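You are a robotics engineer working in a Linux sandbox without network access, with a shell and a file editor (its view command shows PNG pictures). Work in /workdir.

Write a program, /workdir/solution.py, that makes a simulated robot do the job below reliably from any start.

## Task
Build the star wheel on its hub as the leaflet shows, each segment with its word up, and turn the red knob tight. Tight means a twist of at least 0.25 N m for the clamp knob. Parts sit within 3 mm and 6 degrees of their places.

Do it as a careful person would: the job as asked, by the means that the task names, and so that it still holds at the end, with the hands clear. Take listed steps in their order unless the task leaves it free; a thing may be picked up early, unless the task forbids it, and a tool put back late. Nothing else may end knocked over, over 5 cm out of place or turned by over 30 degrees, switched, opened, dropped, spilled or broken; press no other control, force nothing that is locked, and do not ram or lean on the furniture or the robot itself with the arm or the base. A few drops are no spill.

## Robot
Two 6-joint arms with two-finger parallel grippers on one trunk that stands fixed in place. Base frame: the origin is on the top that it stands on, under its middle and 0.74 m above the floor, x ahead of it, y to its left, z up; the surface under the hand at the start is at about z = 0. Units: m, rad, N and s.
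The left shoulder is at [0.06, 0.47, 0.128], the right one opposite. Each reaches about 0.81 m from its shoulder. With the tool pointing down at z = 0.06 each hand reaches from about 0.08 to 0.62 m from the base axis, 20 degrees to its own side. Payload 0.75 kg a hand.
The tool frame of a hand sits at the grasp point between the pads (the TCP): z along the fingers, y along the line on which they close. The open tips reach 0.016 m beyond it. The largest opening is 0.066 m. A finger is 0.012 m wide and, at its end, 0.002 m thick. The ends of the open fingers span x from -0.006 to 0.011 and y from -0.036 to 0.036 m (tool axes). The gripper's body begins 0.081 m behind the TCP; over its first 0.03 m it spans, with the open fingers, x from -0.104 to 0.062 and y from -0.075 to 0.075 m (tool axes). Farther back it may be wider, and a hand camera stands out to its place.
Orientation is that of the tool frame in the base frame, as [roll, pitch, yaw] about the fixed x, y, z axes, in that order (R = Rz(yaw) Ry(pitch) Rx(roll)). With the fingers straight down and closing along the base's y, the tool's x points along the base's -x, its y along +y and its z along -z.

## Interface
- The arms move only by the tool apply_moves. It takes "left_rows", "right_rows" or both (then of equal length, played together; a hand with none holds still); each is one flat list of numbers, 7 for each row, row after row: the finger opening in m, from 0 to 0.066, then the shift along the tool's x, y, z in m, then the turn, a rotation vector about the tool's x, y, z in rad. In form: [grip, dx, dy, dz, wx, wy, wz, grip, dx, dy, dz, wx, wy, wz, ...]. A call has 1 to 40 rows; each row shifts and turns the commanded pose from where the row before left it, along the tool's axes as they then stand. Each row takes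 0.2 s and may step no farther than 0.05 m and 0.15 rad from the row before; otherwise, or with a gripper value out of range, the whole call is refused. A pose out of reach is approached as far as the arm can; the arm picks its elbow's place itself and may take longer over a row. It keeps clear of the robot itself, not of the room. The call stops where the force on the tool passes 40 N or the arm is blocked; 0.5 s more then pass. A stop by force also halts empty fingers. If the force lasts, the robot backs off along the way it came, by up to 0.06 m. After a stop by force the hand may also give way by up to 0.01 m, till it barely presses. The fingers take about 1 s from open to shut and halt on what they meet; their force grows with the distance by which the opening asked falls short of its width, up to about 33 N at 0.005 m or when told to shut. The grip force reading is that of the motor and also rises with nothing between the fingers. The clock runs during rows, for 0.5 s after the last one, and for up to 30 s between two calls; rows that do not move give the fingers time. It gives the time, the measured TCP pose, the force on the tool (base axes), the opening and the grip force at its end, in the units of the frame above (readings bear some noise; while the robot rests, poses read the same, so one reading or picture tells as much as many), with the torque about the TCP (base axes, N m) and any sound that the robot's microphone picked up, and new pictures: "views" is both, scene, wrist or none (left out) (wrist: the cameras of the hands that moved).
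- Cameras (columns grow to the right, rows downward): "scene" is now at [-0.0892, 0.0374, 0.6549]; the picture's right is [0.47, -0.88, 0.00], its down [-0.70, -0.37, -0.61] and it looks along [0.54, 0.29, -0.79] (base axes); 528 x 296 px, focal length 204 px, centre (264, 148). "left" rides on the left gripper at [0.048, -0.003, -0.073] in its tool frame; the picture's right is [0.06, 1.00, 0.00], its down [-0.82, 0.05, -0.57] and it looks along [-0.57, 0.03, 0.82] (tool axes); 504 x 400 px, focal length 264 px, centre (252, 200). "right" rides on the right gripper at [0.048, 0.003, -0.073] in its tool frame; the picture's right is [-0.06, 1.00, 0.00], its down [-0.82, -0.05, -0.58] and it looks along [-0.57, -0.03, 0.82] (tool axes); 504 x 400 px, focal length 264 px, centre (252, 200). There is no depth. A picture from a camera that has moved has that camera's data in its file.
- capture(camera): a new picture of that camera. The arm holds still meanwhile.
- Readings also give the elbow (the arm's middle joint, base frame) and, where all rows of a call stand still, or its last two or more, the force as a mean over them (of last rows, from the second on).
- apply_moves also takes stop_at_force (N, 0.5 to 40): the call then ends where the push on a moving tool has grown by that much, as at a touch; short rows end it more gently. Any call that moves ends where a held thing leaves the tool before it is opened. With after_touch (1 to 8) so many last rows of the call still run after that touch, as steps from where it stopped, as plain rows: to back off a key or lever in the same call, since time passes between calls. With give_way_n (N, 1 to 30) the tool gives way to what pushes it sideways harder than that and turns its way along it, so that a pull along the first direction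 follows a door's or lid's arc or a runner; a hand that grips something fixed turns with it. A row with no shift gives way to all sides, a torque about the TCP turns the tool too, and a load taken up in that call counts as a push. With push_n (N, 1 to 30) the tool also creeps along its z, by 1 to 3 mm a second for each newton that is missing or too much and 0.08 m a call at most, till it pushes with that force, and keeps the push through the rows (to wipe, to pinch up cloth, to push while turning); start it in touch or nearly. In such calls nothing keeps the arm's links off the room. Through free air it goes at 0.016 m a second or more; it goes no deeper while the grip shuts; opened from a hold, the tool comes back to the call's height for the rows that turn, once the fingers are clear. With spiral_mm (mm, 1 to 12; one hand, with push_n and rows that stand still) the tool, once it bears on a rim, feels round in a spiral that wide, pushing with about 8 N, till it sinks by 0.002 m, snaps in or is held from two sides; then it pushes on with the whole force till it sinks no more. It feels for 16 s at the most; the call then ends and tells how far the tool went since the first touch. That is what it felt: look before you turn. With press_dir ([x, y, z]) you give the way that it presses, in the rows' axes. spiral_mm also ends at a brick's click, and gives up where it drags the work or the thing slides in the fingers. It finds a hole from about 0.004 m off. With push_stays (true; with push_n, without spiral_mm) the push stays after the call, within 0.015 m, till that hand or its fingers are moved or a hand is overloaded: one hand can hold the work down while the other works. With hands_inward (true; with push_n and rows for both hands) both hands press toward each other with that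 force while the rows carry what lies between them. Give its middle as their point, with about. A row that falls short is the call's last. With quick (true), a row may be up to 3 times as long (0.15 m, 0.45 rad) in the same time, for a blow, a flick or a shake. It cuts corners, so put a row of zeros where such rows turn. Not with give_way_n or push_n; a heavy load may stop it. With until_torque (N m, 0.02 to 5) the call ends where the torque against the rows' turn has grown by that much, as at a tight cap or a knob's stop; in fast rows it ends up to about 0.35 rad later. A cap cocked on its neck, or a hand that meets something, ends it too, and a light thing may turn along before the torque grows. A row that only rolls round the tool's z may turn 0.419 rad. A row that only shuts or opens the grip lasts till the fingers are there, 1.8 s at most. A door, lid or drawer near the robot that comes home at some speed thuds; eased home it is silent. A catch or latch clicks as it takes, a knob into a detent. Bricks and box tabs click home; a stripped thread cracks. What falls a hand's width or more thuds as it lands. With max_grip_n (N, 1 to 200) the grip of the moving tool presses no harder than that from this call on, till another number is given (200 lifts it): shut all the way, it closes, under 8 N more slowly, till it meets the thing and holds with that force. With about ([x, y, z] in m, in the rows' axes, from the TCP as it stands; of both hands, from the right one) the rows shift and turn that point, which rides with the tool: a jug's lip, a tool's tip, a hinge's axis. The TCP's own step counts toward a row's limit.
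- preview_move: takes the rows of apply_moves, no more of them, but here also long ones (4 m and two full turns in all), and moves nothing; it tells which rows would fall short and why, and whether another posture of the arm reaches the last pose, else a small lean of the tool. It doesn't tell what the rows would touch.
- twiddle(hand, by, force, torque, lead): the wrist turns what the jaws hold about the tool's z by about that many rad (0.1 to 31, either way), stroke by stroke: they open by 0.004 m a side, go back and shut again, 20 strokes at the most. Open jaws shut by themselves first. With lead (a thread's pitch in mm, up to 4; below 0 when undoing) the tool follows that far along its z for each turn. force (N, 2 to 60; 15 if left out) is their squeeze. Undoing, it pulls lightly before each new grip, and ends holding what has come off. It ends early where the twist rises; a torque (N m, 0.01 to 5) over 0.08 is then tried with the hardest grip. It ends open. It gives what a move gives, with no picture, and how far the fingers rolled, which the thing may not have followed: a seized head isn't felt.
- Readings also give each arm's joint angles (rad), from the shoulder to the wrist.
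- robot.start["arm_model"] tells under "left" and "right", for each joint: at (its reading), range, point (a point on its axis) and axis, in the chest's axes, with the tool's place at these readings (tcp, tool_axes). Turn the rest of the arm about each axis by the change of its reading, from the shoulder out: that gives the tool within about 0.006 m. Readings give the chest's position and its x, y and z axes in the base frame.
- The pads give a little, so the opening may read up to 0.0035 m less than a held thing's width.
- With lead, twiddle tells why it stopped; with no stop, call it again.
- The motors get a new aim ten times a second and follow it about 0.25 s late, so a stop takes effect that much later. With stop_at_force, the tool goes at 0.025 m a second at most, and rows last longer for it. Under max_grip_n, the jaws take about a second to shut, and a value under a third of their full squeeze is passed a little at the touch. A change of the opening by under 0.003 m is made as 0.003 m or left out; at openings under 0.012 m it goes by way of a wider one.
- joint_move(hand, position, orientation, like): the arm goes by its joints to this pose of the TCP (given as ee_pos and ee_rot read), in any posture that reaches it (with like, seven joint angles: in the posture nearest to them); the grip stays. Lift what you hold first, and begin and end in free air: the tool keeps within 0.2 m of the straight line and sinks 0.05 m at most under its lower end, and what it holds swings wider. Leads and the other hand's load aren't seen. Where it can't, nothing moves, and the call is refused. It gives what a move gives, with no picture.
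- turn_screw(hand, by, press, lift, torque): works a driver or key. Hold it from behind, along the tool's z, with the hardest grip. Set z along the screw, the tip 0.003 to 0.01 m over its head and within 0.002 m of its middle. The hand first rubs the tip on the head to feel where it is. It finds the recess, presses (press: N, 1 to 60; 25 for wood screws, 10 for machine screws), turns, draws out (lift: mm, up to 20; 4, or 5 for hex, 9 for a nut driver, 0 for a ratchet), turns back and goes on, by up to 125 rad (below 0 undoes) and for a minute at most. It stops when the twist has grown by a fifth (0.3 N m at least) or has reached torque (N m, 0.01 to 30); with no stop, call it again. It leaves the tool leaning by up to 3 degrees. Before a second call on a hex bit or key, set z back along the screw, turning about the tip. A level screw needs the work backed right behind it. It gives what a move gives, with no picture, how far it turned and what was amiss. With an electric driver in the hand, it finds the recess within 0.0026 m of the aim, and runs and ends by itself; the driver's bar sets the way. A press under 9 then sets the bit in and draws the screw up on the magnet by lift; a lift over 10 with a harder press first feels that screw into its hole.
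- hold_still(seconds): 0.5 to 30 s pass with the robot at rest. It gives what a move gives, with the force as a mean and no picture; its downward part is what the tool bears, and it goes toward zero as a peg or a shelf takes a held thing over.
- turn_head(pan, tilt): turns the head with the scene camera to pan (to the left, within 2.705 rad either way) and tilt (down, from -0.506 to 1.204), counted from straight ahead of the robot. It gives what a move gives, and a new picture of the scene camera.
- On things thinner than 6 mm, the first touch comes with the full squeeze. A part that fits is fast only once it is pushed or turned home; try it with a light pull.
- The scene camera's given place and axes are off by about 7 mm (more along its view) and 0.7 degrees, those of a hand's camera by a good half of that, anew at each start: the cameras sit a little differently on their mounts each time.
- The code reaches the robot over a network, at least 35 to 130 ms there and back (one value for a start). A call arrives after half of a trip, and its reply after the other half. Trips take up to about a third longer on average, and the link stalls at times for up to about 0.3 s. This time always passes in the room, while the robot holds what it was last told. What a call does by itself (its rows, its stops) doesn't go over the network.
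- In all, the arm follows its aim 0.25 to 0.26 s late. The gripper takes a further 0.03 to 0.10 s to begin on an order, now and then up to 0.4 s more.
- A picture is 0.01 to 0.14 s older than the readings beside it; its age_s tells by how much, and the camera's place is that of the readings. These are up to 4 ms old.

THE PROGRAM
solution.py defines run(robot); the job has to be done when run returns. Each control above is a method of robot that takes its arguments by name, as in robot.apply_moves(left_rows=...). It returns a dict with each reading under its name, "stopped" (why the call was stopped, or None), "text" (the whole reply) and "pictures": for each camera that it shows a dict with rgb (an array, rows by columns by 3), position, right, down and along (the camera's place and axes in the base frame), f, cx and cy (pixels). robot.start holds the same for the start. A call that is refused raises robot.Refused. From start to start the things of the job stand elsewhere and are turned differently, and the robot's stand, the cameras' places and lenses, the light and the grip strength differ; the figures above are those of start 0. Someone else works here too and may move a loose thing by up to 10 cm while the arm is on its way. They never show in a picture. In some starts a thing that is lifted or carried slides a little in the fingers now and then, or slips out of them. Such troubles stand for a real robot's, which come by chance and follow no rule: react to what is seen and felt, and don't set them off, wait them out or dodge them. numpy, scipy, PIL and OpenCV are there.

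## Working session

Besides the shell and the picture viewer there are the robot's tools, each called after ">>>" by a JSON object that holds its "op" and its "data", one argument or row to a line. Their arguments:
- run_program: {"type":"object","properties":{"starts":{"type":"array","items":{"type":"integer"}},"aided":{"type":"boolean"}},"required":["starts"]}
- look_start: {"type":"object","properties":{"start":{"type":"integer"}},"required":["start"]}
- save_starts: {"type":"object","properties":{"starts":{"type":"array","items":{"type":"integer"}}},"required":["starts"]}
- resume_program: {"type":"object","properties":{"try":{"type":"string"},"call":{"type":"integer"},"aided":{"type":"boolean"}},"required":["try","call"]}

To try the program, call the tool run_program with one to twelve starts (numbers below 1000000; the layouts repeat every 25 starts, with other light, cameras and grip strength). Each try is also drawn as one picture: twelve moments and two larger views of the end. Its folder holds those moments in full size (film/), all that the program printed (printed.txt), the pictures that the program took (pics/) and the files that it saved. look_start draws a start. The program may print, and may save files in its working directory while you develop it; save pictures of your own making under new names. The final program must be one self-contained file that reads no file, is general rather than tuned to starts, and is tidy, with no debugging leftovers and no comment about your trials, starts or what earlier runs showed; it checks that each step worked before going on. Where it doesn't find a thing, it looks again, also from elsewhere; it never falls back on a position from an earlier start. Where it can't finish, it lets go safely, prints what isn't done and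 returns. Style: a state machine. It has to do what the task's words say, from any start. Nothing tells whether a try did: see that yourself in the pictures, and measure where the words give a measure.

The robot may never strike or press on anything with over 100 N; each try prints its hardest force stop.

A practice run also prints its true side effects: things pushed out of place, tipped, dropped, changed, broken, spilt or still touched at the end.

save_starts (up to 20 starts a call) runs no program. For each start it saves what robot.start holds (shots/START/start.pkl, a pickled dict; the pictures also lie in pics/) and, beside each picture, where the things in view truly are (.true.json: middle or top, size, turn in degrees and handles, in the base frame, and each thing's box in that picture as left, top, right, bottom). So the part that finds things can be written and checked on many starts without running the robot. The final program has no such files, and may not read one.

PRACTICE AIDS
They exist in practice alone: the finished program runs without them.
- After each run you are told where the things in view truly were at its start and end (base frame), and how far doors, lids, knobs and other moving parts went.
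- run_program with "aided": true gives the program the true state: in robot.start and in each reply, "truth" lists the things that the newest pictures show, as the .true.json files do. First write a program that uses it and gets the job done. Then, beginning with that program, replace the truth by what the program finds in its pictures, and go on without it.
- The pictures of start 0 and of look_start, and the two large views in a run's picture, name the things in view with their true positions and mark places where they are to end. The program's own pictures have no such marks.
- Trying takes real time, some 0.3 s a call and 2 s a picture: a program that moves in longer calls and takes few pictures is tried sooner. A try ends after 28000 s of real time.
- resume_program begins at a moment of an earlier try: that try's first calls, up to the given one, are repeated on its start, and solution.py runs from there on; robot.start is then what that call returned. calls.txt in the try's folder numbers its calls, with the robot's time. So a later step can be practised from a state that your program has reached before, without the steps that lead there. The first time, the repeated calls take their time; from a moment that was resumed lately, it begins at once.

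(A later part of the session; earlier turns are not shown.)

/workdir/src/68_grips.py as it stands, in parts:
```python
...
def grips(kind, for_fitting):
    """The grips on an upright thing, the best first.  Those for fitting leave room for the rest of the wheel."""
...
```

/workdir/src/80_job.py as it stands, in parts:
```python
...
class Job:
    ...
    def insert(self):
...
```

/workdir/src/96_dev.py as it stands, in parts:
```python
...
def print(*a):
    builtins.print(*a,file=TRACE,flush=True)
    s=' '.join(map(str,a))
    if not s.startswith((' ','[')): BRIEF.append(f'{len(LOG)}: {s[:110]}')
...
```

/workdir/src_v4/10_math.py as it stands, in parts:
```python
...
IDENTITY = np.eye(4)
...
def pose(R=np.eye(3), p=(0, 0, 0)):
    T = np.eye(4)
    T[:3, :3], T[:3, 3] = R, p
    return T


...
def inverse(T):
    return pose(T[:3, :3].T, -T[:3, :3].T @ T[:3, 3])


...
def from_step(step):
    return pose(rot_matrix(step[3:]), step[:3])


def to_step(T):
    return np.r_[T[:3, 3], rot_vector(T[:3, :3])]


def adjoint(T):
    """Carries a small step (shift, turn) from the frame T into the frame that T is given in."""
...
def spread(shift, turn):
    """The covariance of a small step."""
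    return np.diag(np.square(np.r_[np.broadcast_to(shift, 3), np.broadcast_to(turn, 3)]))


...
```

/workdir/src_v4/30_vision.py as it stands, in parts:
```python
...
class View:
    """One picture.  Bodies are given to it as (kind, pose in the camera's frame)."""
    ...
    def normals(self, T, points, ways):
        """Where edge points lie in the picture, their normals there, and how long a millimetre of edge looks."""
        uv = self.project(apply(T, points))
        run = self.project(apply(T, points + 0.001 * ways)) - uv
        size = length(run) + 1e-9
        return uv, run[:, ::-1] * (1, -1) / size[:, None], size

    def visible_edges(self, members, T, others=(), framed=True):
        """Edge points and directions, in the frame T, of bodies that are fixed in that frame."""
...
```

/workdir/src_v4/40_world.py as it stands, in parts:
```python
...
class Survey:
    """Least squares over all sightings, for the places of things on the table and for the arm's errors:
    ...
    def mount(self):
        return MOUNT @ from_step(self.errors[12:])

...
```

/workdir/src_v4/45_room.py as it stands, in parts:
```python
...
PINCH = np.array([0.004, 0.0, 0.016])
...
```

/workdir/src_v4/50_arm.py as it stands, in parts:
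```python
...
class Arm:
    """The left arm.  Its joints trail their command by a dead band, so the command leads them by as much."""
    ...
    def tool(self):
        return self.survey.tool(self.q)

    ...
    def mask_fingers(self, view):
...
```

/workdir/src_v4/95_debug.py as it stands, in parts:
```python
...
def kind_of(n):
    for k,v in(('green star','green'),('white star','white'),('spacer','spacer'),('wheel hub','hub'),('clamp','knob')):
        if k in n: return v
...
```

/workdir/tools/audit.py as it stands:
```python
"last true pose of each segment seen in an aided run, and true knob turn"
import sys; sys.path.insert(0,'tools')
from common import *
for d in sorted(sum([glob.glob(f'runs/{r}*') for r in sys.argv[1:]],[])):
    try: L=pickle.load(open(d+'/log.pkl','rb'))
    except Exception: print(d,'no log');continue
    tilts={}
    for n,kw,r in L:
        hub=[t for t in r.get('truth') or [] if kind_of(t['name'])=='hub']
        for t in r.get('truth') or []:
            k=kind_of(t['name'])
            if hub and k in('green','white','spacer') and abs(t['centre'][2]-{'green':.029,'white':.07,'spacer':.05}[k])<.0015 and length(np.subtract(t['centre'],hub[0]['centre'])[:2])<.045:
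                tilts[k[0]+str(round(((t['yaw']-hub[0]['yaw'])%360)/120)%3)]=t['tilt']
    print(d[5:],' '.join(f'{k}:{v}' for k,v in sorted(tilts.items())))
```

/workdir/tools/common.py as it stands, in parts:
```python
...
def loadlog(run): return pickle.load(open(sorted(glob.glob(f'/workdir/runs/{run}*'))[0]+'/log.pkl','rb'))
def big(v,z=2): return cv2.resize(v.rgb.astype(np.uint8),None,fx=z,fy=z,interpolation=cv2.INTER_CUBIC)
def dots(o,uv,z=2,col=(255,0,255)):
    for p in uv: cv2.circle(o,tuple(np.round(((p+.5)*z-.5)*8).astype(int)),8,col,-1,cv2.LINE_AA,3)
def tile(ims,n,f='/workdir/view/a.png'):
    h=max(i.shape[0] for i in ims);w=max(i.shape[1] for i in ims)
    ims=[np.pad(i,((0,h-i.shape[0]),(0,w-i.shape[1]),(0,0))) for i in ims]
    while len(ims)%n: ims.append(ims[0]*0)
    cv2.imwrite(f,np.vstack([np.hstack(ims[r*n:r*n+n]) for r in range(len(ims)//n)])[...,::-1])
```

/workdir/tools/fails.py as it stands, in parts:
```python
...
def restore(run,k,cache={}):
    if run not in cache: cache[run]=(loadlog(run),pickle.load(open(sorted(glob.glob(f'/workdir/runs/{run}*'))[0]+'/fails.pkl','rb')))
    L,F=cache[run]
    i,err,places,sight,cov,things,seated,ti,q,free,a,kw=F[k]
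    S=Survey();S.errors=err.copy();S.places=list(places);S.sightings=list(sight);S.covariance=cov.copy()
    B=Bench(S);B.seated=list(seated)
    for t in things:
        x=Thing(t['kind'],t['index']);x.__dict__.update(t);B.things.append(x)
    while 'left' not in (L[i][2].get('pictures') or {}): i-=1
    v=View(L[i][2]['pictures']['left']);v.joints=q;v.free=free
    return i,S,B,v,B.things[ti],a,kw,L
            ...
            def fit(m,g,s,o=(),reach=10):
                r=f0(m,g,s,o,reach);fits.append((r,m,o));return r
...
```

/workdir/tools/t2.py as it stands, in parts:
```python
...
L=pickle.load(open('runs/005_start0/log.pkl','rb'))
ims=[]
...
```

>>> {"op": "run_program", "data": {
  "starts": [1000,1003,1005,1007,1008,1010,1012,1016,1017,1019,1020,1023],
  "aided": true
}}

```text
start 1000: the program ran to its end; ended at 812 s after 623 calls; force stops 0; side effects: none; picture: runs/030_start1000/film.png
truly, at the start (base frame, m): star wheel hub middle [0.367, 0.235, 0.046], turned -53.0 degrees; green star segment middle [0.2, 0.386, 0.007], turned -172.0 degrees; spacer block middle [0.27, 0.095, 0.014], turned 113.0 degrees; white star segment middle [0.241, -0.02, 0.006], turned 11.0 degrees; green star segment middle [0.329, 0.411, 0.007], turned -95.0 degrees; spacer block middle [0.491, 0.273, 0.014], turned 17.0 degrees; white star segment middle [0.379, -0.009, 0.006], turned 100.0 degrees; green star segment middle [0.449, 0.434, 0.007], turned 112.0 degrees; spacer block middle [0.234, 0.19, 0.014], turned -166.0 degrees; white star segment middle [0.503, 0.03, 0.006], turned -89.0 degrees; clamp knob middle [0.498, 0.147, 0.018], turned 88.0 degrees; solenoid coil middle [0.396, -0.268, 0.015], turned -90.0 degrees; valve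 island leaflet middle [0.666, -0.452, 0.133], turned -90.0 degrees; blue valve middle [0.292, -0.268, 0.013], turned -90.0 degrees; fittings block middle [0.432, -0.698, 0.01], turned -90.0 degrees; pressure gauge middle [0.46, -0.733, 0.039], turned -90.0 degrees
truly, at the end (base frame, m): star wheel hub middle [0.365, 0.238, 0.046], turned -49.0 degrees; white star segment middle [0.403, 0.225, 0.07], turned 71.0 degrees; green star segment middle [0.334, 0.211, 0.029], turned -49.0 degrees; white star segment middle [0.357, 0.278, 0.07], turned -169.0 degrees; white star segment middle [0.334, 0.211, 0.07], turned -49.0 degrees; clamp knob middle [0.365, 0.238, 0.094], turned 83.0 degrees; solenoid coil middle [0.396, -0.268, 0.015], turned -90.0 degrees; valve island leaflet middle [0.666, -0.452, 0.133], turned -90.0 degrees; blue valve middle [0.292, -0.268, 0.013], turned -90.0 degrees; fittings block middle [0.432, -0.698, 0.01], turned -90.0 degrees; pressure gauge middle [0.46, -0.733, 0.039], turned -90.0 degrees; solenoid coil middle [0.396, -0.208, 0.015], turned -90.0 degrees; red valve middle [0.292, -0.208, 0.013], turned -90.0 degrees; solenoid coil middle [0.396, -0.148, 0.015], turned -90.0 degrees; green valve middle [0.292, -0.148, 0.013], turned -90.0 degrees
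291: The white segment is no longer where it was.
624: The star wheel is built and its knob is tight.

start 1003: the program ran to its end; ended at 769 s after 574 calls; force stops 0; side effects: none; picture: runs/030_start1003/film.png
truly, at the start (base frame, m): star wheel hub middle [0.349, 0.173, 0.046], turned 113.0 degrees; green star segment middle [0.265, 0.49, 0.007], turned 79.0 degrees; spacer block middle [0.186, 0.198, 0.014], turned -28.0 degrees; white star segment middle [0.195, 0.087, 0.006], turned 170.0 degrees; green star segment middle [0.384, 0.427, 0.007], turned 88.0 degrees; spacer block middle [0.277, 0.296, 0.014], turned 12.0 degrees; white star segment middle [0.354, -0.001, 0.006], turned -86.0 degrees; green star segment middle [0.505, 0.432, 0.007], turned 109.0 degrees; spacer block middle [0.427, 0.306, 0.014], turned 163.0 degrees; white star segment middle [0.484, -0.029, 0.006], turned -99.0 degrees; clamp knob middle [0.525, 0.227, 0.018], turned 93.0 degrees; solenoid coil middle [0.396, -0.268, 0.015], turned -90.0 degrees; valve island leaflet middle [0.666, -0.452, 0.133], turned -90.0 degrees; blue valve middle [0.292, -0.268, 0.013], turned -90.0 degrees; fittings block middle [0.432, -0.698, 0.01], turned -90.0 degrees; pressure gauge middle [0.46, -0.733, 0.039], turned -90.0 degrees
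truly, at the end (base frame, m): star wheel hub middle [0.35, 0.175, 0.046], turned 118.0 degrees; green star segment middle [0.315, 0.197, 0.029], turned -122.0 degrees; white star segment middle [0.316, 0.197, 0.07], turned -122.0 degrees; green star segment middle [0.349, 0.134, 0.029], turned -2.0 degrees; white star segment middle [0.349, 0.134, 0.07], turned -2.0 degrees; white star segment middle [0.386, 0.194, 0.07], turned 118.0 degrees; clamp knob middle [0.35, 0.175, 0.094], turned 69.0 degrees; solenoid coil middle [0.396, -0.268, 0.015], turned -90.0 degrees; valve island leaflet middle [0.666, -0.452, 0.133], turned -90.0 degrees; blue valve middle [0.292, -0.268, 0.013], turned -90.0 degrees; fittings block middle [0.432, -0.698, 0.01], turned -90.0 degrees; pressure gauge middle [0.46, -0.733, 0.039], turned -90.0 degrees; solenoid coil middle [0.396, -0.208, 0.015], turned -90.0 degrees; red valve middle [0.292, -0.208, 0.013], turned -90.0 degrees; solenoid coil middle [0.396, -0.148, 0.015], turned -90.0 degrees; green valve middle [0.292, -0.148, 0.013], turned -90.0 degrees
33: The green segment is no longer where it was.
575: The star wheel is built and its knob is tight.

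start 1005: the program ran to its end; ended at 730 s after 558 calls; force stops 0; side effects: none; picture: runs/030_start1005/film.png
truly, at the start (base frame, m): star wheel hub middle [0.305, 0.245, 0.046], turned -98.0 degrees; green star segment middle [0.227, 0.48, 0.007], turned -172.0 degrees; spacer block middle [0.187, 0.26, 0.014], turned 119.0 degrees; white star segment middle [0.263, 0.084, 0.006], turned 85.0 degrees; green star segment middle [0.384, 0.397, 0.007], turned -94.0 degrees; spacer block middle [0.276, 0.361, 0.014], turned -99.0 degrees; white star segment middle [0.358, -0.015, 0.006], turned -84.0 degrees; green star segment middle [0.488, 0.491, 0.007], turned 106.0 degrees; spacer block middle [0.466, 0.121, 0.014], turned -41.0 degrees; white star segment middle [0.475, 0.0, 0.006], turned -89.0 degrees; clamp knob middle [0.513, 0.25, 0.018], turned 100.0 degrees; solenoid coil middle [0.396, -0.268, 0.015], turned -90.0 degrees; valve island leaflet middle [0.666, -0.452, 0.133], turned -90.0 degrees; blue valve middle [0.292, -0.268, 0.013], turned -90.0 degrees; fittings block middle [0.432, -0.698, 0.01], turned -90.0 degrees; solenoid coil middle [0.396, -0.208, 0.015], turned -90.0 degrees
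truly, at the end (base frame, m): star wheel hub middle [0.304, 0.246, 0.046], turned -93.0 degrees; green star segment middle [0.322, 0.21, 0.029], turned 27.0 degrees; white star segment middle [0.327, 0.281, 0.07], turned 147.0 degrees; green star segment middle [0.263, 0.249, 0.029], turned -93.0 degrees; white star segment middle [0.263, 0.249, 0.07], turned -93.0 degrees; white star segment middle [0.323, 0.21, 0.07], turned 27.0 degrees; clamp knob middle [0.304, 0.246, 0.094], turned 98.0 degrees; solenoid coil middle [0.396, -0.268, 0.015], turned -90.0 degrees; valve island leaflet middle [0.666, -0.452, 0.133], turned -90.0 degrees; blue valve middle [0.292, -0.268, 0.013], turned -90.0 degrees; fittings block middle [0.432, -0.698, 0.01], turned -90.0 degrees; solenoid coil middle [0.396, -0.208, 0.015], turned -90.0 degrees; red valve middle [0.292, -0.208, 0.013], turned -90.0 degrees; solenoid coil middle [0.396, -0.148, 0.015], turned -90.0 degrees; green valve middle [0.292, -0.148, 0.013], turned -90.0 degrees
559: The star wheel is built and its knob is tight.

start 1007: the program ran to its end; ended at 787 s after 629 calls; force stops 0; side effects: none; picture: runs/030_start1007/film.png
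truly, at the start (base frame, m): star wheel hub middle [0.373, 0.199, 0.046], turned -82.0 degrees; green star segment middle [0.205, 0.388, 0.007], turned 164.0 degrees; spacer block middle [0.219, 0.208, 0.014], turned 139.0 degrees; white star segment middle [0.158, -0.005, 0.006], turned 155.0 degrees; green star segment middle [0.356, 0.359, 0.007], turned -107.0 degrees; spacer block middle [0.146, 0.121, 0.014], turned -95.0 degrees; white star segment middle [0.326, 0.036, 0.006], turned -86.0 degrees; green star segment middle [0.491, 0.497, 0.007], turned 103.0 degrees; spacer block middle [0.492, 0.159, 0.014], turned -140.0 degrees; white star segment middle [0.447, 0.038, 0.006], turned -113.0 degrees; clamp knob middle [0.486, 0.38, 0.018], turned 178.0 degrees; green valve middle [0.292, -0.148, 0.013], turned -90.0 degrees; solenoid coil middle [0.396, -0.148, 0.015], turned -90.0 degrees; red valve middle [0.292, -0.208, 0.013], turned -90.0 degrees; solenoid coil middle [0.396, -0.208, 0.015], turned -90.0 degrees; blue valve middle [0.292, -0.268, 0.013], turned -90.0 degrees
truly, at the end (base frame, m): star wheel hub middle [0.372, 0.199, 0.046], turned -78.0 degrees; green star segment middle [0.384, 0.238, 0.029], turned 162.0 degrees; white star segment middle [0.399, 0.168, 0.07], turned 42.0 degrees; green star segment middle [0.331, 0.19, 0.029], turned -78.0 degrees; white star segment middle [0.331, 0.19, 0.07], turned -78.0 degrees; white star segment middle [0.384, 0.237, 0.07], turned 162.0 degrees; clamp knob middle [0.372, 0.199, 0.094], turned 113.0 degrees; blue valve middle [0.292, -0.268, 0.013], turned -90.0 degrees; solenoid coil middle [0.396, -0.268, 0.015], turned -90.0 degrees; red valve middle [0.292, -0.208, 0.013],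 turned -90.0 degrees; fittings block middle [0.432, -0.698, 0.01], turned -90.0 degrees; solenoid coil middle [0.396, -0.208, 0.015], turned -90.0 degrees; valve island leaflet middle [0.666, -0.452, 0.133], turned -90.0 degrees; green valve middle [0.292, -0.148, 0.013], turned -90.0 degrees; solenoid coil middle [0.396, -0.148, 0.015], turned -90.0 degrees
79: The green segment is no longer where it was.
303: GRASP: lifting was stopped
630: The star wheel is built and its knob is tight.

start 1008: the program ran to its end; ended at 742 s after 579 calls; force stops 0; side effects: none; picture: runs/030_start1008/film.png
truly, at the start (base frame, m): star wheel hub middle [0.377, 0.222, 0.046], turned -90.0 degrees; green star segment middle [0.241, 0.486, 0.007], turned -60.0 degrees; spacer block middle [0.263, 0.301, 0.014], turned -102.0 degrees; white star segment middle [0.192, 0.049, 0.006], turned 124.0 degrees; green star segment middle [0.173, 0.332, 0.007], turned -97.0 degrees; spacer block middle [0.243, 0.187, 0.014], turned -125.0 degrees; white star segment middle [0.33, 0.0, 0.006], turned -91.0 degrees; green star segment middle [0.405, 0.466, 0.007], turned 5.0 degrees; spacer block middle [0.427, 0.329, 0.014], turned 55.0 degrees; white star segment middle [0.463, -0.029, 0.006], turned -103.0 degrees; clamp knob middle [0.484, 0.204, 0.018], turned -71.0 degrees; solenoid coil middle [0.396, -0.268, 0.015], turned -90.0 degrees; valve island leaflet middle [0.666, -0.452, 0.133], turned -90.0 degrees; blue valve middle [0.292, -0.268, 0.013], turned -90.0 degrees; fittings block middle [0.432, -0.698, 0.01], turned -90.0 degrees; pressure gauge middle [0.46, -0.733, 0.039], turned -90.0 degrees
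truly, at the end (base frame, m): star wheel hub middle [0.378, 0.223, 0.046], turned -89.0 degrees; white star segment middle [0.398, 0.259, 0.07], turned 150.0 degrees; green star segment middle [0.399, 0.188, 0.029], turned 30.0 degrees; white star segment middle [0.337, 0.222, 0.07], turned -89.0 degrees; green star segment middle [0.337, 0.223, 0.029], turned -89.0 degrees; white star segment middle [0.399, 0.188, 0.07], turned 31.0 degrees; clamp knob middle [0.378, 0.223, 0.094], turned -76.0 degrees; solenoid coil middle [0.396, -0.268, 0.015], turned -90.0 degrees; valve island leaflet middle [0.666, -0.452, 0.133], turned -90.0 degrees; blue valve middle [0.292, -0.268, 0.013], turned -90.0 degrees; fittings block middle [0.432, -0.698, 0.01], turned -90.0 degrees; pressure gauge middle [0.46, -0.733, 0.039], turned -90.0 degrees; solenoid coil middle [0.396, -0.208, 0.015], turned -90.0 degrees; red valve middle [0.292, -0.208, 0.013], turned -90.0 degrees; solenoid coil middle [0.396, -0.148, 0.015], turned -90.0 degrees; green valve middle [0.292, -0.148, 0.013], turned -90.0 degrees
580: The star wheel is built and its knob is tight.

start 1010: the program ran to its end; ended at 815 s after 610 calls; force stops 0; side effects: none; picture: runs/030_start1010/film.png
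truly, at the start (base frame, m): star wheel hub middle [0.337, 0.251, 0.046], turned -72.0 degrees; green star segment middle [0.22, 0.467, 0.007], turned -112.0 degrees; spacer block middle [0.145, 0.239, 0.014], turned -153.0 degrees; white star segment middle [0.155, 0.059, 0.006], turned -3.0 degrees; green star segment middle [0.418, 0.383, 0.007], turned 174.0 degrees; spacer block middle [0.172, 0.336, 0.014], turned 132.0 degrees; white star segment middle [0.308, 0.022, 0.006], turned -71.0 degrees; green star segment middle [0.499, 0.512, 0.007], turned 16.0 degrees; spacer block middle [0.489, 0.291, 0.014], turned -112.0 degrees; white star segment middle [0.454, -0.01, 0.006], turned -70.0 degrees; clamp knob middle [0.462, 0.195, 0.018], turned -78.0 degrees; solenoid coil middle [0.396, -0.268, 0.015], turned -90.0 degrees; valve island leaflet middle [0.666, -0.452, 0.133], turned -90.0 degrees; blue valve middle [0.292, -0.268, 0.013], turned -90.0 degrees; fittings block middle [0.432, -0.698, 0.01], turned -90.0 degrees; pressure gauge middle [0.46, -0.733, 0.039], turned -90.0 degrees
truly, at the end (base frame, m): star wheel hub middle [0.34, 0.252, 0.046], turned -67.0 degrees; white star segment middle [0.302, 0.236, 0.07], turned -67.0 degrees; green star segment middle [0.345, 0.293, 0.029], turned 173.0 degrees; white star segment middle [0.345, 0.293, 0.07], turned 173.0 degrees; green star segment middle [0.302, 0.236, 0.029], turned -66.0 degrees; white star segment middle [0.372, 0.228, 0.07], turned 53.0 degrees; clamp knob middle [0.34, 0.252, 0.094], turned -115.0 degrees; solenoid coil middle [0.396, -0.268, 0.015], turned -90.0 degrees; valve island leaflet middle [0.666, -0.452, 0.133], turned -90.0 degrees; blue valve middle [0.292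, -0.268, 0.013], turned -90.0 degrees; fittings block middle [0.432, -0.698, 0.01], turned -90.0 degrees; pressure gauge middle [0.46, -0.733, 0.039], turned -90.0 degrees; solenoid coil middle [0.396, -0.208, 0.015], turned -90.0 degrees; red valve middle [0.292, -0.208, 0.013], turned -90.0 degrees; solenoid coil middle [0.396, -0.148, 0.015], turned -90.0 degrees; green valve middle [0.292, -0.148, 0.013], turned -90.0 degrees
611: The star wheel is built and its knob is tight.

start 1012: the program ran to its end; ended at 943 s after 710 calls; force stops 0; side effects: none; picture: runs/030_start1012/film.png
truly, at the start (base frame, m): star wheel hub middle [0.402, 0.174, 0.046], turned 21.0 degrees; green star segment middle [0.216, 0.472, 0.007], turned -70.0 degrees; spacer block middle [0.22, 0.241, 0.014], turned 64.0 degrees; white star segment middle [0.238, -0.006, 0.006], turned -66.0 degrees; green star segment middle [0.365, 0.478, 0.007], turned -118.0 degrees; spacer block middle [0.272, 0.136, 0.014], turned -59.0 degrees; white star segment middle [0.369, -0.033, 0.006], turned -98.0 degrees; green star segment middle [0.499, 0.463, 0.007], turned -84.0 degrees; spacer block middle [0.3, 0.338, 0.014], turned -174.0 degrees; white star segment middle [0.517, 0.002, 0.006], turned 92.0 degrees; clamp knob middle [0.442, 0.327, 0.018], turned -72.0 degrees; solenoid coil middle [0.396, -0.268, 0.015], turned -90.0 degrees; valve island leaflet middle [0.666, -0.452, 0.133], turned -90.0 degrees; blue valve middle [0.292, -0.268, 0.013], turned -90.0 degrees; fittings block middle [0.432, -0.698, 0.01], turned -90.0 degrees; pressure gauge middle [0.46, -0.733, 0.039], turned -90.0 degrees
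truly, at the end (base frame, m): star wheel hub middle [0.401, 0.173, 0.046], turned 24.0 degrees; green star segment middle [0.418, 0.136, 0.029], turned 24.0 degrees; white star segment middle [0.361, 0.177, 0.07], turned -96.0 degrees; white star segment middle [0.419, 0.136, 0.07], turned 25.0 degrees; green star segment middle [0.361, 0.177, 0.029], turned -96.0 degrees; white star segment middle [0.426, 0.207, 0.07], turned 145.0 degrees; clamp knob middle [0.401, 0.173, 0.094], turned -71.0 degrees; solenoid coil middle [0.396, -0.268, 0.015], turned -90.0 degrees; valve island leaflet middle [0.666, -0.452, 0.133], turned -90.0 degrees; blue valve middle [0.292, -0.268, 0.013], turned -90.0 degrees; fittings block middle [0.432, -0.698, 0.01], turned -90.0 degrees; pressure gauge middle [0.46, -0.733, 0.039], turned -90.0 degrees; solenoid coil middle [0.396, -0.208, 0.015], turned -90.0 degrees; red valve middle [0.292, -0.208, 0.013], turned -90.0 degrees; solenoid coil middle [0.396, -0.148, 0.015], turned -90.0 degrees; green valve middle [0.292, -0.148, 0.013], turned -90.0 degrees
138: GRASP: lifting was stopped
270: GRASP: lifting was stopped
289: The spacer is no longer where it was.
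341: GRASP: lifting was stopped
711: The star wheel is built and its knob is tight.

start 1016: the program ran to its end; ended at 726 s after 543 calls; force stops 0; side effects: none; picture: runs/030_start1016/film.png
truly, at the start (base frame, m): star wheel hub middle [0.315, 0.173, 0.046], turned -72.0 degrees; green star segment middle [0.225, 0.426, 0.007], turned 129.0 degrees; spacer block middle [0.509, 0.195, 0.014], turned -112.0 degrees; white star segment middle [0.261, 0.009, 0.006], turned -140.0 degrees; green star segment middle [0.371, 0.396, 0.007], turned -103.0 degrees; spacer block middle [0.424, 0.284, 0.014], turned 13.0 degrees; white star segment middle [0.392, 0.015, 0.006], turned -93.0 degrees; green star segment middle [0.489, 0.401, 0.007], turned -115.0 degrees; spacer block middle [0.195, 0.299, 0.014], turned 5.0 degrees; white star segment middle [0.507, 0.071, 0.006], turned -87.0 degrees; clamp knob middle [0.174, 0.148, 0.018], turned 6.0 degrees; solenoid coil middle [0.396, -0.268, 0.015], turned -90.0 degrees; valve island leaflet middle [0.666, -0.452, 0.133], turned -90.0 degrees; blue valve middle [0.292, -0.268, 0.013], turned -90.0 degrees; fittings block middle [0.432, -0.698, 0.01], turned -90.0 degrees; pressure gauge middle [0.46, -0.733, 0.039], turned -90.0 degrees
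truly, at the end (base frame, m): star wheel hub middle [0.314, 0.175, 0.046], turned -68.0 degrees; white star segment middle [0.277, 0.159, 0.07], turned -68.0 degrees; green star segment middle [0.277, 0.159, 0.029], turned -68.0 degrees; white star segment middle [0.32, 0.216, 0.07], turned 172.0 degrees; white star segment middle [0.347, 0.15, 0.07], turned 53.0 degrees; clamp knob middle [0.314, 0.175, 0.094], turned 4.0 degrees; solenoid coil middle [0.396, -0.268, 0.015], turned -90.0 degrees; valve island leaflet middle [0.666, -0.452, 0.133], turned -90.0 degrees; blue valve middle [0.292, -0.268, 0.013], turned -90.0 degrees; fittings block middle [0.432, -0.698, 0.01], turned -90.0 degrees; pressure gauge middle [0.46, -0.733, 0.039], turned -90.0 degrees; solenoid coil middle [0.396, -0.208, 0.015], turned -90.0 degrees; red valve middle [0.292, -0.208, 0.013], turned -90.0 degrees; solenoid coil middle [0.396, -0.148, 0.015], turned -90.0 degrees; green valve middle [0.292, -0.148, 0.013], turned -90.0 degrees
544: The star wheel is built and its knob is tight.

start 1017: the program ran to its end; ended at 735 s after 570 calls; force stops 0; side effects: none; picture: runs/030_start1017/film.png
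truly, at the start (base frame, m): star wheel hub middle [0.389, 0.198, 0.046], turned -81.0 degrees; green star segment middle [0.282, 0.483, 0.007], turned 92.0 degrees; spacer block middle [0.274, 0.275, 0.014], turned 65.0 degrees; white star segment middle [0.246, 0.085, 0.006], turned 83.0 degrees; green star segment middle [0.379, 0.379, 0.007], turned 93.0 degrees; spacer block middle [0.129, 0.233, 0.014], turned -58.0 degrees; white star segment middle [0.354, 0.005, 0.006], turned -106.0 degrees; green star segment middle [0.499, 0.373, 0.007], turned -109.0 degrees; spacer block middle [0.26, 0.374, 0.014], turned 10.0 degrees; white star segment middle [0.507, -0.02, 0.006], turned -104.0 degrees; clamp knob middle [0.506, 0.215, 0.018], turned -53.0 degrees; solenoid coil middle [0.396, -0.268, 0.015], turned -90.0 degrees; valve island leaflet middle [0.666, -0.452, 0.133], turned -90.0 degrees; blue valve middle [0.292, -0.268, 0.013], turned -90.0 degrees; fittings block middle [0.432, -0.698, 0.01], turned -90.0 degrees; pressure gauge middle [0.46, -0.733, 0.039], turned -90.0 degrees
truly, at the end (base frame, m): star wheel hub middle [0.388, 0.197, 0.046], turned -76.0 degrees; white star segment middle [0.4, 0.237, 0.07], turned 164.0 degrees; green star segment middle [0.399, 0.237, 0.029], turned 164.0 degrees; white star segment middle [0.348, 0.188, 0.07], turned -76.0 degrees; green star segment middle [0.348, 0.187, 0.029], turned -76.0 degrees; white star segment middle [0.416, 0.168, 0.07], turned 44.0 degrees; clamp knob middle [0.388, 0.197, 0.094], turned -64.0 degrees; solenoid coil middle [0.396, -0.268, 0.015], turned -90.0 degrees; valve island leaflet middle [0.666, -0.452, 0.133], turned -90.0 degrees; blue valve middle [0.292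, -0.268, 0.013], turned -90.0 degrees; fittings block middle [0.432, -0.698, 0.01], turned -90.0 degrees; pressure gauge middle [0.46, -0.733, 0.039], turned -90.0 degrees; solenoid coil middle [0.396, -0.208, 0.015], turned -90.0 degrees; red valve middle [0.292, -0.208, 0.013], turned -90.0 degrees; solenoid coil middle [0.396, -0.148, 0.015], turned -90.0 degrees; green valve middle [0.292, -0.148, 0.013], turned -90.0 degrees
355: GRASP: lifting was stopped
571: The star wheel is built and its knob is tight.

start 1019: the program ran to its end; ended at 844 s after 610 calls; force stops 0; side effects: none; picture: runs/030_start1019/film.png
truly, at the start (base frame, m): star wheel hub middle [0.377, 0.222, 0.046], turned -90.0 degrees; green star segment middle [0.209, 0.396, 0.007], turned 1.0 degrees; spacer block middle [0.169, 0.156, 0.014], turned 98.0 degrees; white star segment middle [0.144, 0.03, 0.006], turned -103.0 degrees; green star segment middle [0.376, 0.397, 0.007], turned -104.0 degrees; spacer block middle [0.252, 0.129, 0.014], turned 71.0 degrees; white star segment middle [0.31, -0.011, 0.006], turned -69.0 degrees; green star segment middle [0.475, 0.408, 0.007], turned -89.0 degrees; spacer block middle [0.482, 0.283, 0.014], turned 172.0 degrees; white star segment middle [0.442, 0.021, 0.006], turned -97.0 degrees; clamp knob middle [0.474, 0.154, 0.018], turned 3.0 degrees; solenoid coil middle [0.396, -0.268, 0.015], turned -90.0 degrees; valve island leaflet middle [0.666, -0.452, 0.133], turned -90.0 degrees; blue valve middle [0.292, -0.268, 0.013], turned -90.0 degrees; fittings block middle [0.432, -0.698, 0.01], turned -90.0 degrees; pressure gauge middle [0.46, -0.733, 0.039], turned -90.0 degrees
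truly, at the end (base frame, m): star wheel hub middle [0.351, 0.132, 0.046], turned -80.0 degrees; white star segment middle [0.311, 0.126, 0.07], turned -80.0 degrees; green star segment middle [0.311, 0.126, 0.029], turned -80.0 degrees; white star segment middle [0.365, 0.171, 0.07], turned 160.0 degrees; white star segment middle [0.377, 0.101, 0.07], turned 40.0 degrees; clamp knob middle [0.351, 0.132, 0.094], turned -9.0 degrees; solenoid coil middle [0.396, -0.268, 0.015], turned -90.0 degrees; valve island leaflet middle [0.666, -0.452, 0.133], turned -90.0 degrees; blue valve middle [0.292, -0.268, 0.013], turned -90.0 degrees; fittings block middle [0.432, -0.698, 0.01], turned -90.0 degrees; pressure gauge middle [0.46, -0.733, 0.039], turned -90.0 degrees; solenoid coil middle [0.396, -0.208, 0.015], turned -90.0 degrees; red valve middle [0.292, -0.208, 0.013], turned -90.0 degrees; solenoid coil middle [0.396, -0.148, 0.015], turned -90.0 degrees; green valve middle [0.292, -0.148, 0.013], turned -90.0 degrees
21: The hub is no longer where it was.
187: REACH: a place is out of reach
611: The star wheel is built and its knob is tight.

start 1020: the program ran to its end; ended at 796 s after 622 calls; force stops 0; side effects: none; picture: runs/030_start1020/film.png
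truly, at the start (base frame, m): star wheel hub middle [0.366, 0.191, 0.046], turned 149.0 degrees; green star segment middle [0.209, 0.472, 0.007], turned -52.0 degrees; spacer block middle [0.514, 0.281, 0.014], turned -67.0 degrees; white star segment middle [0.144, 0.033, 0.006], turned 172.0 degrees; green star segment middle [0.354, 0.361, 0.007], turned -91.0 degrees; spacer block middle [0.232, 0.345, 0.014], turned -149.0 degrees; white star segment middle [0.319, 0.023, 0.006], turned -95.0 degrees; green star segment middle [0.462, 0.442, 0.007], turned 94.0 degrees; spacer block middle [0.246, 0.076, 0.014], turned 94.0 degrees; white star segment middle [0.453, -0.008, 0.006], turned 151.0 degrees; clamp knob middle [0.497, 0.154, 0.018], turned 77.0 degrees; green valve middle [0.292, -0.148, 0.013], turned -90.0 degrees; solenoid coil middle [0.396, -0.148, 0.015], turned -90.0 degrees; red valve middle [0.292, -0.208, 0.013], turned -90.0 degrees; solenoid coil middle [0.396, -0.208, 0.015], turned -90.0 degrees; blue valve middle [0.292, -0.268, 0.013], turned -90.0 degrees
truly, at the end (base frame, m): star wheel hub middle [0.369, 0.189, 0.046], turned 154.0 degrees; white star segment middle [0.386, 0.226, 0.07], turned 155.0 degrees; green star segment middle [0.328, 0.185, 0.029], turned -85.0 degrees; white star segment middle [0.328, 0.186, 0.07], turned -85.0 degrees; green star segment middle [0.392, 0.155, 0.029], turned 36.0 degrees; white star segment middle [0.392, 0.155, 0.07], turned 35.0 degrees; clamp knob middle [0.369, 0.189, 0.094], turned 45.0 degrees; blue valve middle [0.292, -0.268, 0.013], turned -90.0 degrees; solenoid coil middle [0.396, -0.268, 0.015], turned -90.0 degrees; red valve middle [0.292, -0.208, 0.013], turned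 -90.0 degrees; fittings block middle [0.432, -0.698, 0.01], turned -90.0 degrees; solenoid coil middle [0.396, -0.208, 0.015], turned -90.0 degrees; valve island leaflet middle [0.666, -0.452, 0.133], turned -90.0 degrees; green valve middle [0.292, -0.148, 0.013], turned -90.0 degrees; solenoid coil middle [0.396, -0.148, 0.015], turned -90.0 degrees
623: The star wheel is built and its knob is tight.

start 1023: the program ran to its end; ended at 862 s after 623 calls; force stops 0; side effects: none; picture: runs/030_start1023/film.png
truly, at the start (base frame, m): star wheel hub middle [0.324, 0.168, 0.046], turned 85.0 degrees; green star segment middle [0.245, 0.445, 0.007], turned 79.0 degrees; spacer block middle [0.111, 0.269, 0.014], turned 49.0 degrees; white star segment middle [0.197, 0.105, 0.006], turned -90.0 degrees; green star segment middle [0.379, 0.442, 0.007], turned -79.0 degrees; spacer block middle [0.197, 0.268, 0.014], turned -31.0 degrees; white star segment middle [0.354, 0.002, 0.006], turned -95.0 degrees; green star segment middle [0.49, 0.37, 0.007], turned -90.0 degrees; spacer block middle [0.517, 0.165, 0.014], turned -13.0 degrees; white star segment middle [0.464, 0.017, 0.006], turned -100.0 degrees; clamp knob middle [0.357, 0.282, 0.018], turned 33.0 degrees; solenoid coil middle [0.396, -0.268, 0.015], turned -90.0 degrees; valve island leaflet middle [0.666, -0.452, 0.133], turned -90.0 degrees; fittings block middle [0.432, -0.698, 0.01], turned -90.0 degrees; blue valve middle [0.292, -0.268, 0.013], turned -90.0 degrees; pressure gauge middle [0.46, -0.733, 0.039], turned -90.0 degrees
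truly, at the end (base frame, m): star wheel hub middle [0.324, 0.168, 0.046], turned 90.0 degrees; white star segment middle [0.304, 0.133, 0.07], turned -30.0 degrees; green star segment middle [0.304, 0.132, 0.029], turned -30.0 degrees; white star segment middle [0.304, 0.203, 0.07], turned -149.0 degrees; green star segment middle [0.304, 0.204, 0.029], turned -150.0 degrees; white star segment middle [0.365, 0.168, 0.07], turned 90.0 degrees; clamp knob middle [0.324, 0.168, 0.094], turned -18.0 degrees; solenoid coil middle [0.396, -0.268, 0.015], turned -90.0 degrees; valve island leaflet middle [0.666, -0.452, 0.133], turned -90.0 degrees; fittings block middle [0.432, -0.698, 0.01], turned -90.0 degrees; blue valve middle [0.292, -0.268, 0.013], turned -90.0 degrees; pressure gauge middle [0.46, -0.733, 0.039], turned -90.0 degrees; solenoid coil middle [0.396, -0.208, 0.015], turned -90.0 degrees; red valve middle [0.292, -0.208, 0.013], turned -90.0 degrees; solenoid coil middle [0.396, -0.148, 0.015], turned -90.0 degrees; green valve middle [0.292, -0.148, 0.013], turned -90.0 degrees
416: GRASP: lifting was stopped
442: INSERT: a move ended early: stopped in row 5 (left hand): the held thing left the tool; the commanded pose is 
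624: The star wheel is built and its knob is tight.
```

```bash
cd /workdir; python3 tools/audit.py 030 | grep -v "g0:0 g1:0 g2:0 s0:0 s1:0 s2:0 w0:0 w1:0 w2:0"; for d in runs/030*; do echo ${d#runs/030_start} $(grep twists $d/trace.txt) $(grep -c jam $d/trace.txt) $(grep -c "load not seen" $d/trace.txt) $(grep -o "heard: [a-z ]*" $d/trace.txt | sort | uniq -c) $(grep -c BUG $d/trace.txt); done; grep -h -B3 -A6 "REACH: a place" runs/030_start1019/trace.txt | cut -c1-140; cat runs/0{27,29,30}*/trace.txt | grep "word white" | tr -d '[]' | awk '$3<0.19{m=($4+$5)/2; print int(m)}' | sort -n | uniq -c | tr '\n' ';'
```

```text
1000 twists [0.32 0.34 0.28 0.42] 0 0 0
1003 twists [0.45] 0 0 0
1005 twists [0.38 0.44] 0 0 0
1007 twists [0.38 0.4 0.27 0.49] 0 0 0
1008 twists [0.25 0.27 0.31 0.37 0.45] 0 0 0
1010 twists [0.38 0.45] 0 0 0
1012 twists [0.38 0.39 0.52] 0 2 0
1016 twists [0.35 0.42] 0 0 0
1017 twists [0.39 0.43] 0 0 0
1019 twists [0.31 0.36 0.43] 3 3 0
1020 twists [0.52] 0 0 0
1023 twists [0.26 0.23 0.23 0.44] 0 0 0
    seen (np.float64(0.021562015641129702), 2)
[181] t=240 cpu=0.6 VERIFY 
[183] t=247 cpu=0.2 REACH 
REACH: a place is out of reach
[187] t=251 cpu=0.0 RECOVER 
[190] t=261 cpu=0.3 REACH 
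[198] t=266 cpu=0.0 GRASP spacer askew None cost 0.00 fetch False w 0.0264 slide [ -0.  -2.   3. -10.   5.  56.]
    enter 0.0716 [-0.5  0.6 -0.3]
    then 0.0716
[202] t=295 cpu=1.8 INSERT 
      7 0;      1 3;      7 5;     16 6;     25 7;     28 8;     35 9;     18 10;     16 11;      6 12;      6 13;      6 14;      2 15;      1 16;
```

```bash
cd /workdir; grep -h -B4 -A4 -E "jam|load not seen" runs/030_start1019/trace.txt | grep -v "word" | cut -c1-130; echo; grep -h -B2 -A3 -E "load not seen" runs/030_start1012/trace.txt | grep -v word | cut -c1-130
```

```text
[35] t=68 cpu=0.2 REACH 
[42] t=74 cpu=0.1 GRASP green askew None cost 0.00 fetch False w 0.035 slide [-2.  0. -0. -4. -3.  4.]
    enter 0.0706 [0.  0.2 0. ]
    then 0.0706
    jam 0.028432709720639403 [-0.7  1.4 16.3]
    jam 0.028031052938933168 [-0.3  1.4 -0.6]
    jam 0.027636215180081337 [-0.8  0.3 -0.7]
[47] t=116 cpu=0.7 INSERT 
    seen (np.float64(0.024706159767174565), 1)
[90] t=131 cpu=0.6 VERIFY 
    seen (np.float64(0.02638629471213376), 1)
--
[141] t=194 cpu=0.4 VERIFY 
[143] t=201 cpu=0.2 REACH 
    load not seen
[150] t=206 cpu=0.5 GRASP green askew None cost 0.87 fetch False w 0.035 slide [0. 0. 0. 0. 0. 0.]
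    load not seen
    load not seen
    enter 0.0711 [ 2.7 -3.7  6.7]
    then 0.0695
[155] t=238 cpu=2.4 INSERT 
    seen (np.float64(0.021562015641129702), 2)

[544] t=661 cpu=0.1 GRASP knob askew None cost 0.00 fetch False w 0.0399 slide [  1.   1.   0.  14. -33.   1.]
[550] t=674 cpu=4.4 INSERT 
    load not seen
    enter 0.0834 [ 1.6 -1.4  0.5]
    load not seen
    then 0.0834
[556] t=694 cpu=3.8 INSERT 
    seen (np.float64(0.08408523583933597), np.float64(0.08333333333333333))
```

```bash
cd /workdir; sed -n '/^\[42\]/,/^\[143\]/p' runs/030_start1019/trace.txt | grep -v word | cut -c1-130;  cat > tools/t46.py <<'EOF'
from fails import *
run=sys.argv[1];L=loadlog(run);ims=[]
for i in map(int,sys.argv[2].split(',')):
    while 'left' not in (L[i][2].get('pictures') or {}): i-=1
    ims.append(np.ascontiguousarray(L[i][2]['pictures']['left']['rgb']));cv2.putText(ims[-1],str(i),(5,25),0,.8,(255,255,0),2)
    print(i,[(kind_of(t['name'])[0],t['centre'],t['yaw'],t['tilt']) for t in L[i][2].get('truth',[]) if kind_of(t['name']) and t['centre'][2]>.02][:4])
tile(ims,3)
EOF
python3 tools/t46.py 030_start1019 66,84,91,106,154,163
```

```text
[42] t=74 cpu=0.1 GRASP green askew None cost 0.00 fetch False w 0.035 slide [-2.  0. -0. -4. -3.  4.]
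    enter 0.0706 [0.  0.2 0. ]
    then 0.0706
    jam 0.028432709720639403 [-0.7  1.4 16.3]
    jam 0.028031052938933168 [-0.3  1.4 -0.6]
    jam 0.027636215180081337 [-0.8  0.3 -0.7]
[47] t=116 cpu=0.7 INSERT 
    seen (np.float64(0.024706159767174565), 1)
[90] t=131 cpu=0.6 VERIFY 
    seen (np.float64(0.02638629471213376), 1)
[96] t=143 cpu=0.6 VERIFY 
    seen (np.float64(0.021941077668354195), 1)
[102] t=146 cpu=1.7 VERIFY 
[104] t=160 cpu=0.3 REACH 
[114] t=164 cpu=0.1 GRASP green askew None cost 0.00 fetch False w 0.0348 slide [-2.  0.  3. -2. 21. -1.]
    enter 0.0711 [ 0.3 -0.7  0. ]
    then 0.0713
[118] t=193 cpu=0.6 INSERT 
    seen (np.float64(0.02196228673602307), 0)
[141] t=194 cpu=0.4 VERIFY 
[143] t=201 cpu=0.2 REACH 
51 [('h', [0.34, 0.132, 0.046], -88.0, 0), ('g', [0.298, 0.131, 0.094], -88.0, 0)]
84 [('h', [0.339, 0.132, 0.046], -88.0, 0), ('g', [0.297, 0.131, 0.035], -88.0, 1)]
91 [('h', [0.339, 0.132, 0.046], -88.0, 0), ('g', [0.298, 0.13, 0.033], -88.0, 4)]
105 [('h', [0.35, 0.13, 0.046], -87.0, 0), ('g', [0.309, 0.129, 0.029], -87.0, 0)]
154 [('h', [0.351, 0.131, 0.046], -87.0, 0), ('g', [0.207, 0.396, 0.043], 4.0, 20), ('g', [0.31, 0.13, 0.029], -87.0, 0), ('g', [0.37, 0.167, 0.029], 152.0, 0)]
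159 [('h', [0.351, 0.131, 0.046], -87.0, 0), ('g', [0.371, 0.093, 0.092], 34.0, 13), ('g', [0.31, 0.13, 0.029], -87.0, 0), ('g', [0.37, 0.167, 0.029], 152.0, 0)]
```

View /workdir/view/a.png

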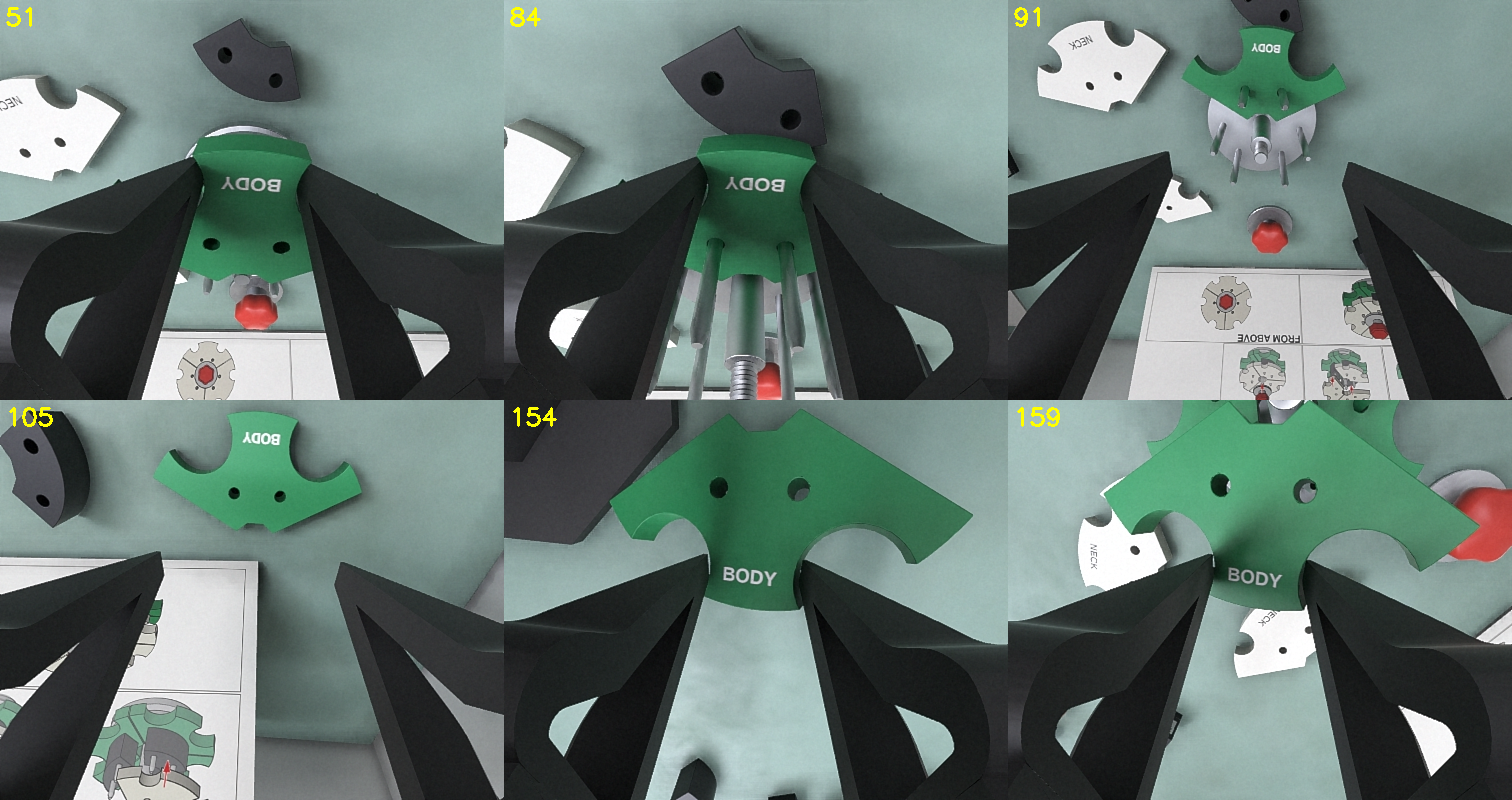

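```bash
cd /workdir; cat > tools/t47.py <<'EOF'
from fails import *
from types import SimpleNamespace as NS
run=sys.argv[1];L=loadlog(run);err,places,seated=pickle.load(open(f'runs/{run}/state.pkl','rb'))
S=Survey();S.errors=err;kind=sys.argv[2];ims=[]
for i in map(int,sys.argv[3].split(',')):
    while 'left' not in (L[i][2].get('pictures') or {}): i-=1
    j=i
    while 'left_width' not in L[j][2]: j-=1
    v=View(L[i][2]['pictures']['left']);Arm.mask_fingers(NS(width=L[j][2]['left_width'],survey=S),v)
    rng=np.random.default_rng(0);res=[];pinch=pose(p=PINCH)
    G=[g for g in grips(kind,True) if abs(g.cost-float(sys.argv[4]))<0.01]
    for g in G[:4]:
        load=inverse(g.tool);doubt = adjoint(inverse(load) @ pinch);doubt = doubt @ spread((0.002, 0.001, 0.002), (0.04, 0.06, 0.03)) @ doubt.T
        for _ in range(60):
            d=rng.normal(size=6)*(.003,0,.003,.1,.25,.05)
            f=v.fit([(kind,IDENTITY)],inverse(S.mount())@pinch@from_step(d)@inverse(pinch)@load,doubt)
            res.append((f.share,f.count,f.T,to_step(inverse(pinch)@S.mount()@f.T@inverse(load)@pinch),g.tool[2,:3]))
    res.sort(key=lambda r:-r[0]);print(i,[round(r[0],2) for r in res[:12]])
    for r in res[:2]: print('  ',r[1],(r[3]*1000).round(0),r[4])
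    p,w=v.visible_edges([(kind,IDENTITY)],res[0][2]);im=big(v,2);dots(im,v.normals(res[0][2],p,w)[0]);ims.append(im)
tile(ims,2)
EOF
python3 tools/t47.py 030_start1019 green 154,159 0.87;python3 tools/t47.py 030_start1012 knob 562,570 0.0; python3 - <<'EOF'
import sys; sys.path.insert(0,'tools')
from common import *
L=loadlog('030_start1019')
for i in range(150,156): r=L[i][2];print(i,L[i][0],r.get('left_width'),r.get('left_force'),[l[:80] for l in r['text'].split('\n') if 'stop' in l and 'so far' not in l])
EOF
```

```text
154 [np.float64(0.99), np.float64(0.53), np.float64(0.53), np.float64(0.51), np.float64(0.51), np.float64(0.49), np.float64(0.47), np.float64(0.43), np.float64(0.41), np.float64(0.41), np.float64(0.4), np.float64(0.39)]
   153 [  -2.   -0.    2. -225. -263.  -55.] [ 0.1736 -0.0983 -0.9799]
   148 [  -0.    0.   -1.  -61. -345.  -35.] [ 0.1736 -0.0983 -0.9799]
159 [np.float64(0.98), np.float64(0.97), np.float64(0.91), np.float64(0.64), np.float64(0.63), np.float64(0.59), np.float64(0.56), np.float64(0.55), np.float64(0.54), np.float64(0.53), np.float64(0.51), np.float64(0.5)]
   147 [  -1.   -0.    2. -190. -108.  -39.] [ 0.1736 -0.0983 -0.9799]
   146 [  -1.   -0.    3. -187. -102.  -39.] [ 0.1736 -0.0983 -0.9799]
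560 [np.float64(0.88), np.float64(0.77), np.float64(0.75), np.float64(0.72), np.float64(0.71), np.float64(0.68), np.float64(0.68), np.float64(0.68), np.float64(0.67), np.float64(0.67), np.float64(0.66), np.float64(0.65)]
   49 [  -1.   -0.    2.   11.  -89. -141.] [ 0.  0. -1.]
   48 [ -2.   0.   2.  24.  43. -69.] [ 0.  0. -1.]
560 [np.float64(0.88), np.float64(0.77), np.float64(0.75), np.float64(0.72), np.float64(0.71), np.float64(0.68), np.float64(0.68), np.float64(0.68), np.float64(0.67), np.float64(0.67), np.float64(0.66), np.float64(0.65)]
   49 [  -1.   -0.    2.   11.  -89. -141.] [ 0.  0. -1.]
   48 [ -2.   0.   2.  24.  43. -69.] [ 0.  0. -1.]
150 apply_moves 0.0497 [0.6, 0.8, 1.9] []
151 apply_moves 0.0497 [0.4, -0.2, 2.1] []
152 apply_moves 0.0348 [-0.1, -0.2, 2.9] []
153 apply_moves 0.035 [0.8, 1.0, -7.7] []
154 capture None None []
155 apply_moves 0.0348 [-2.3, 1.3, -1.4] []
```

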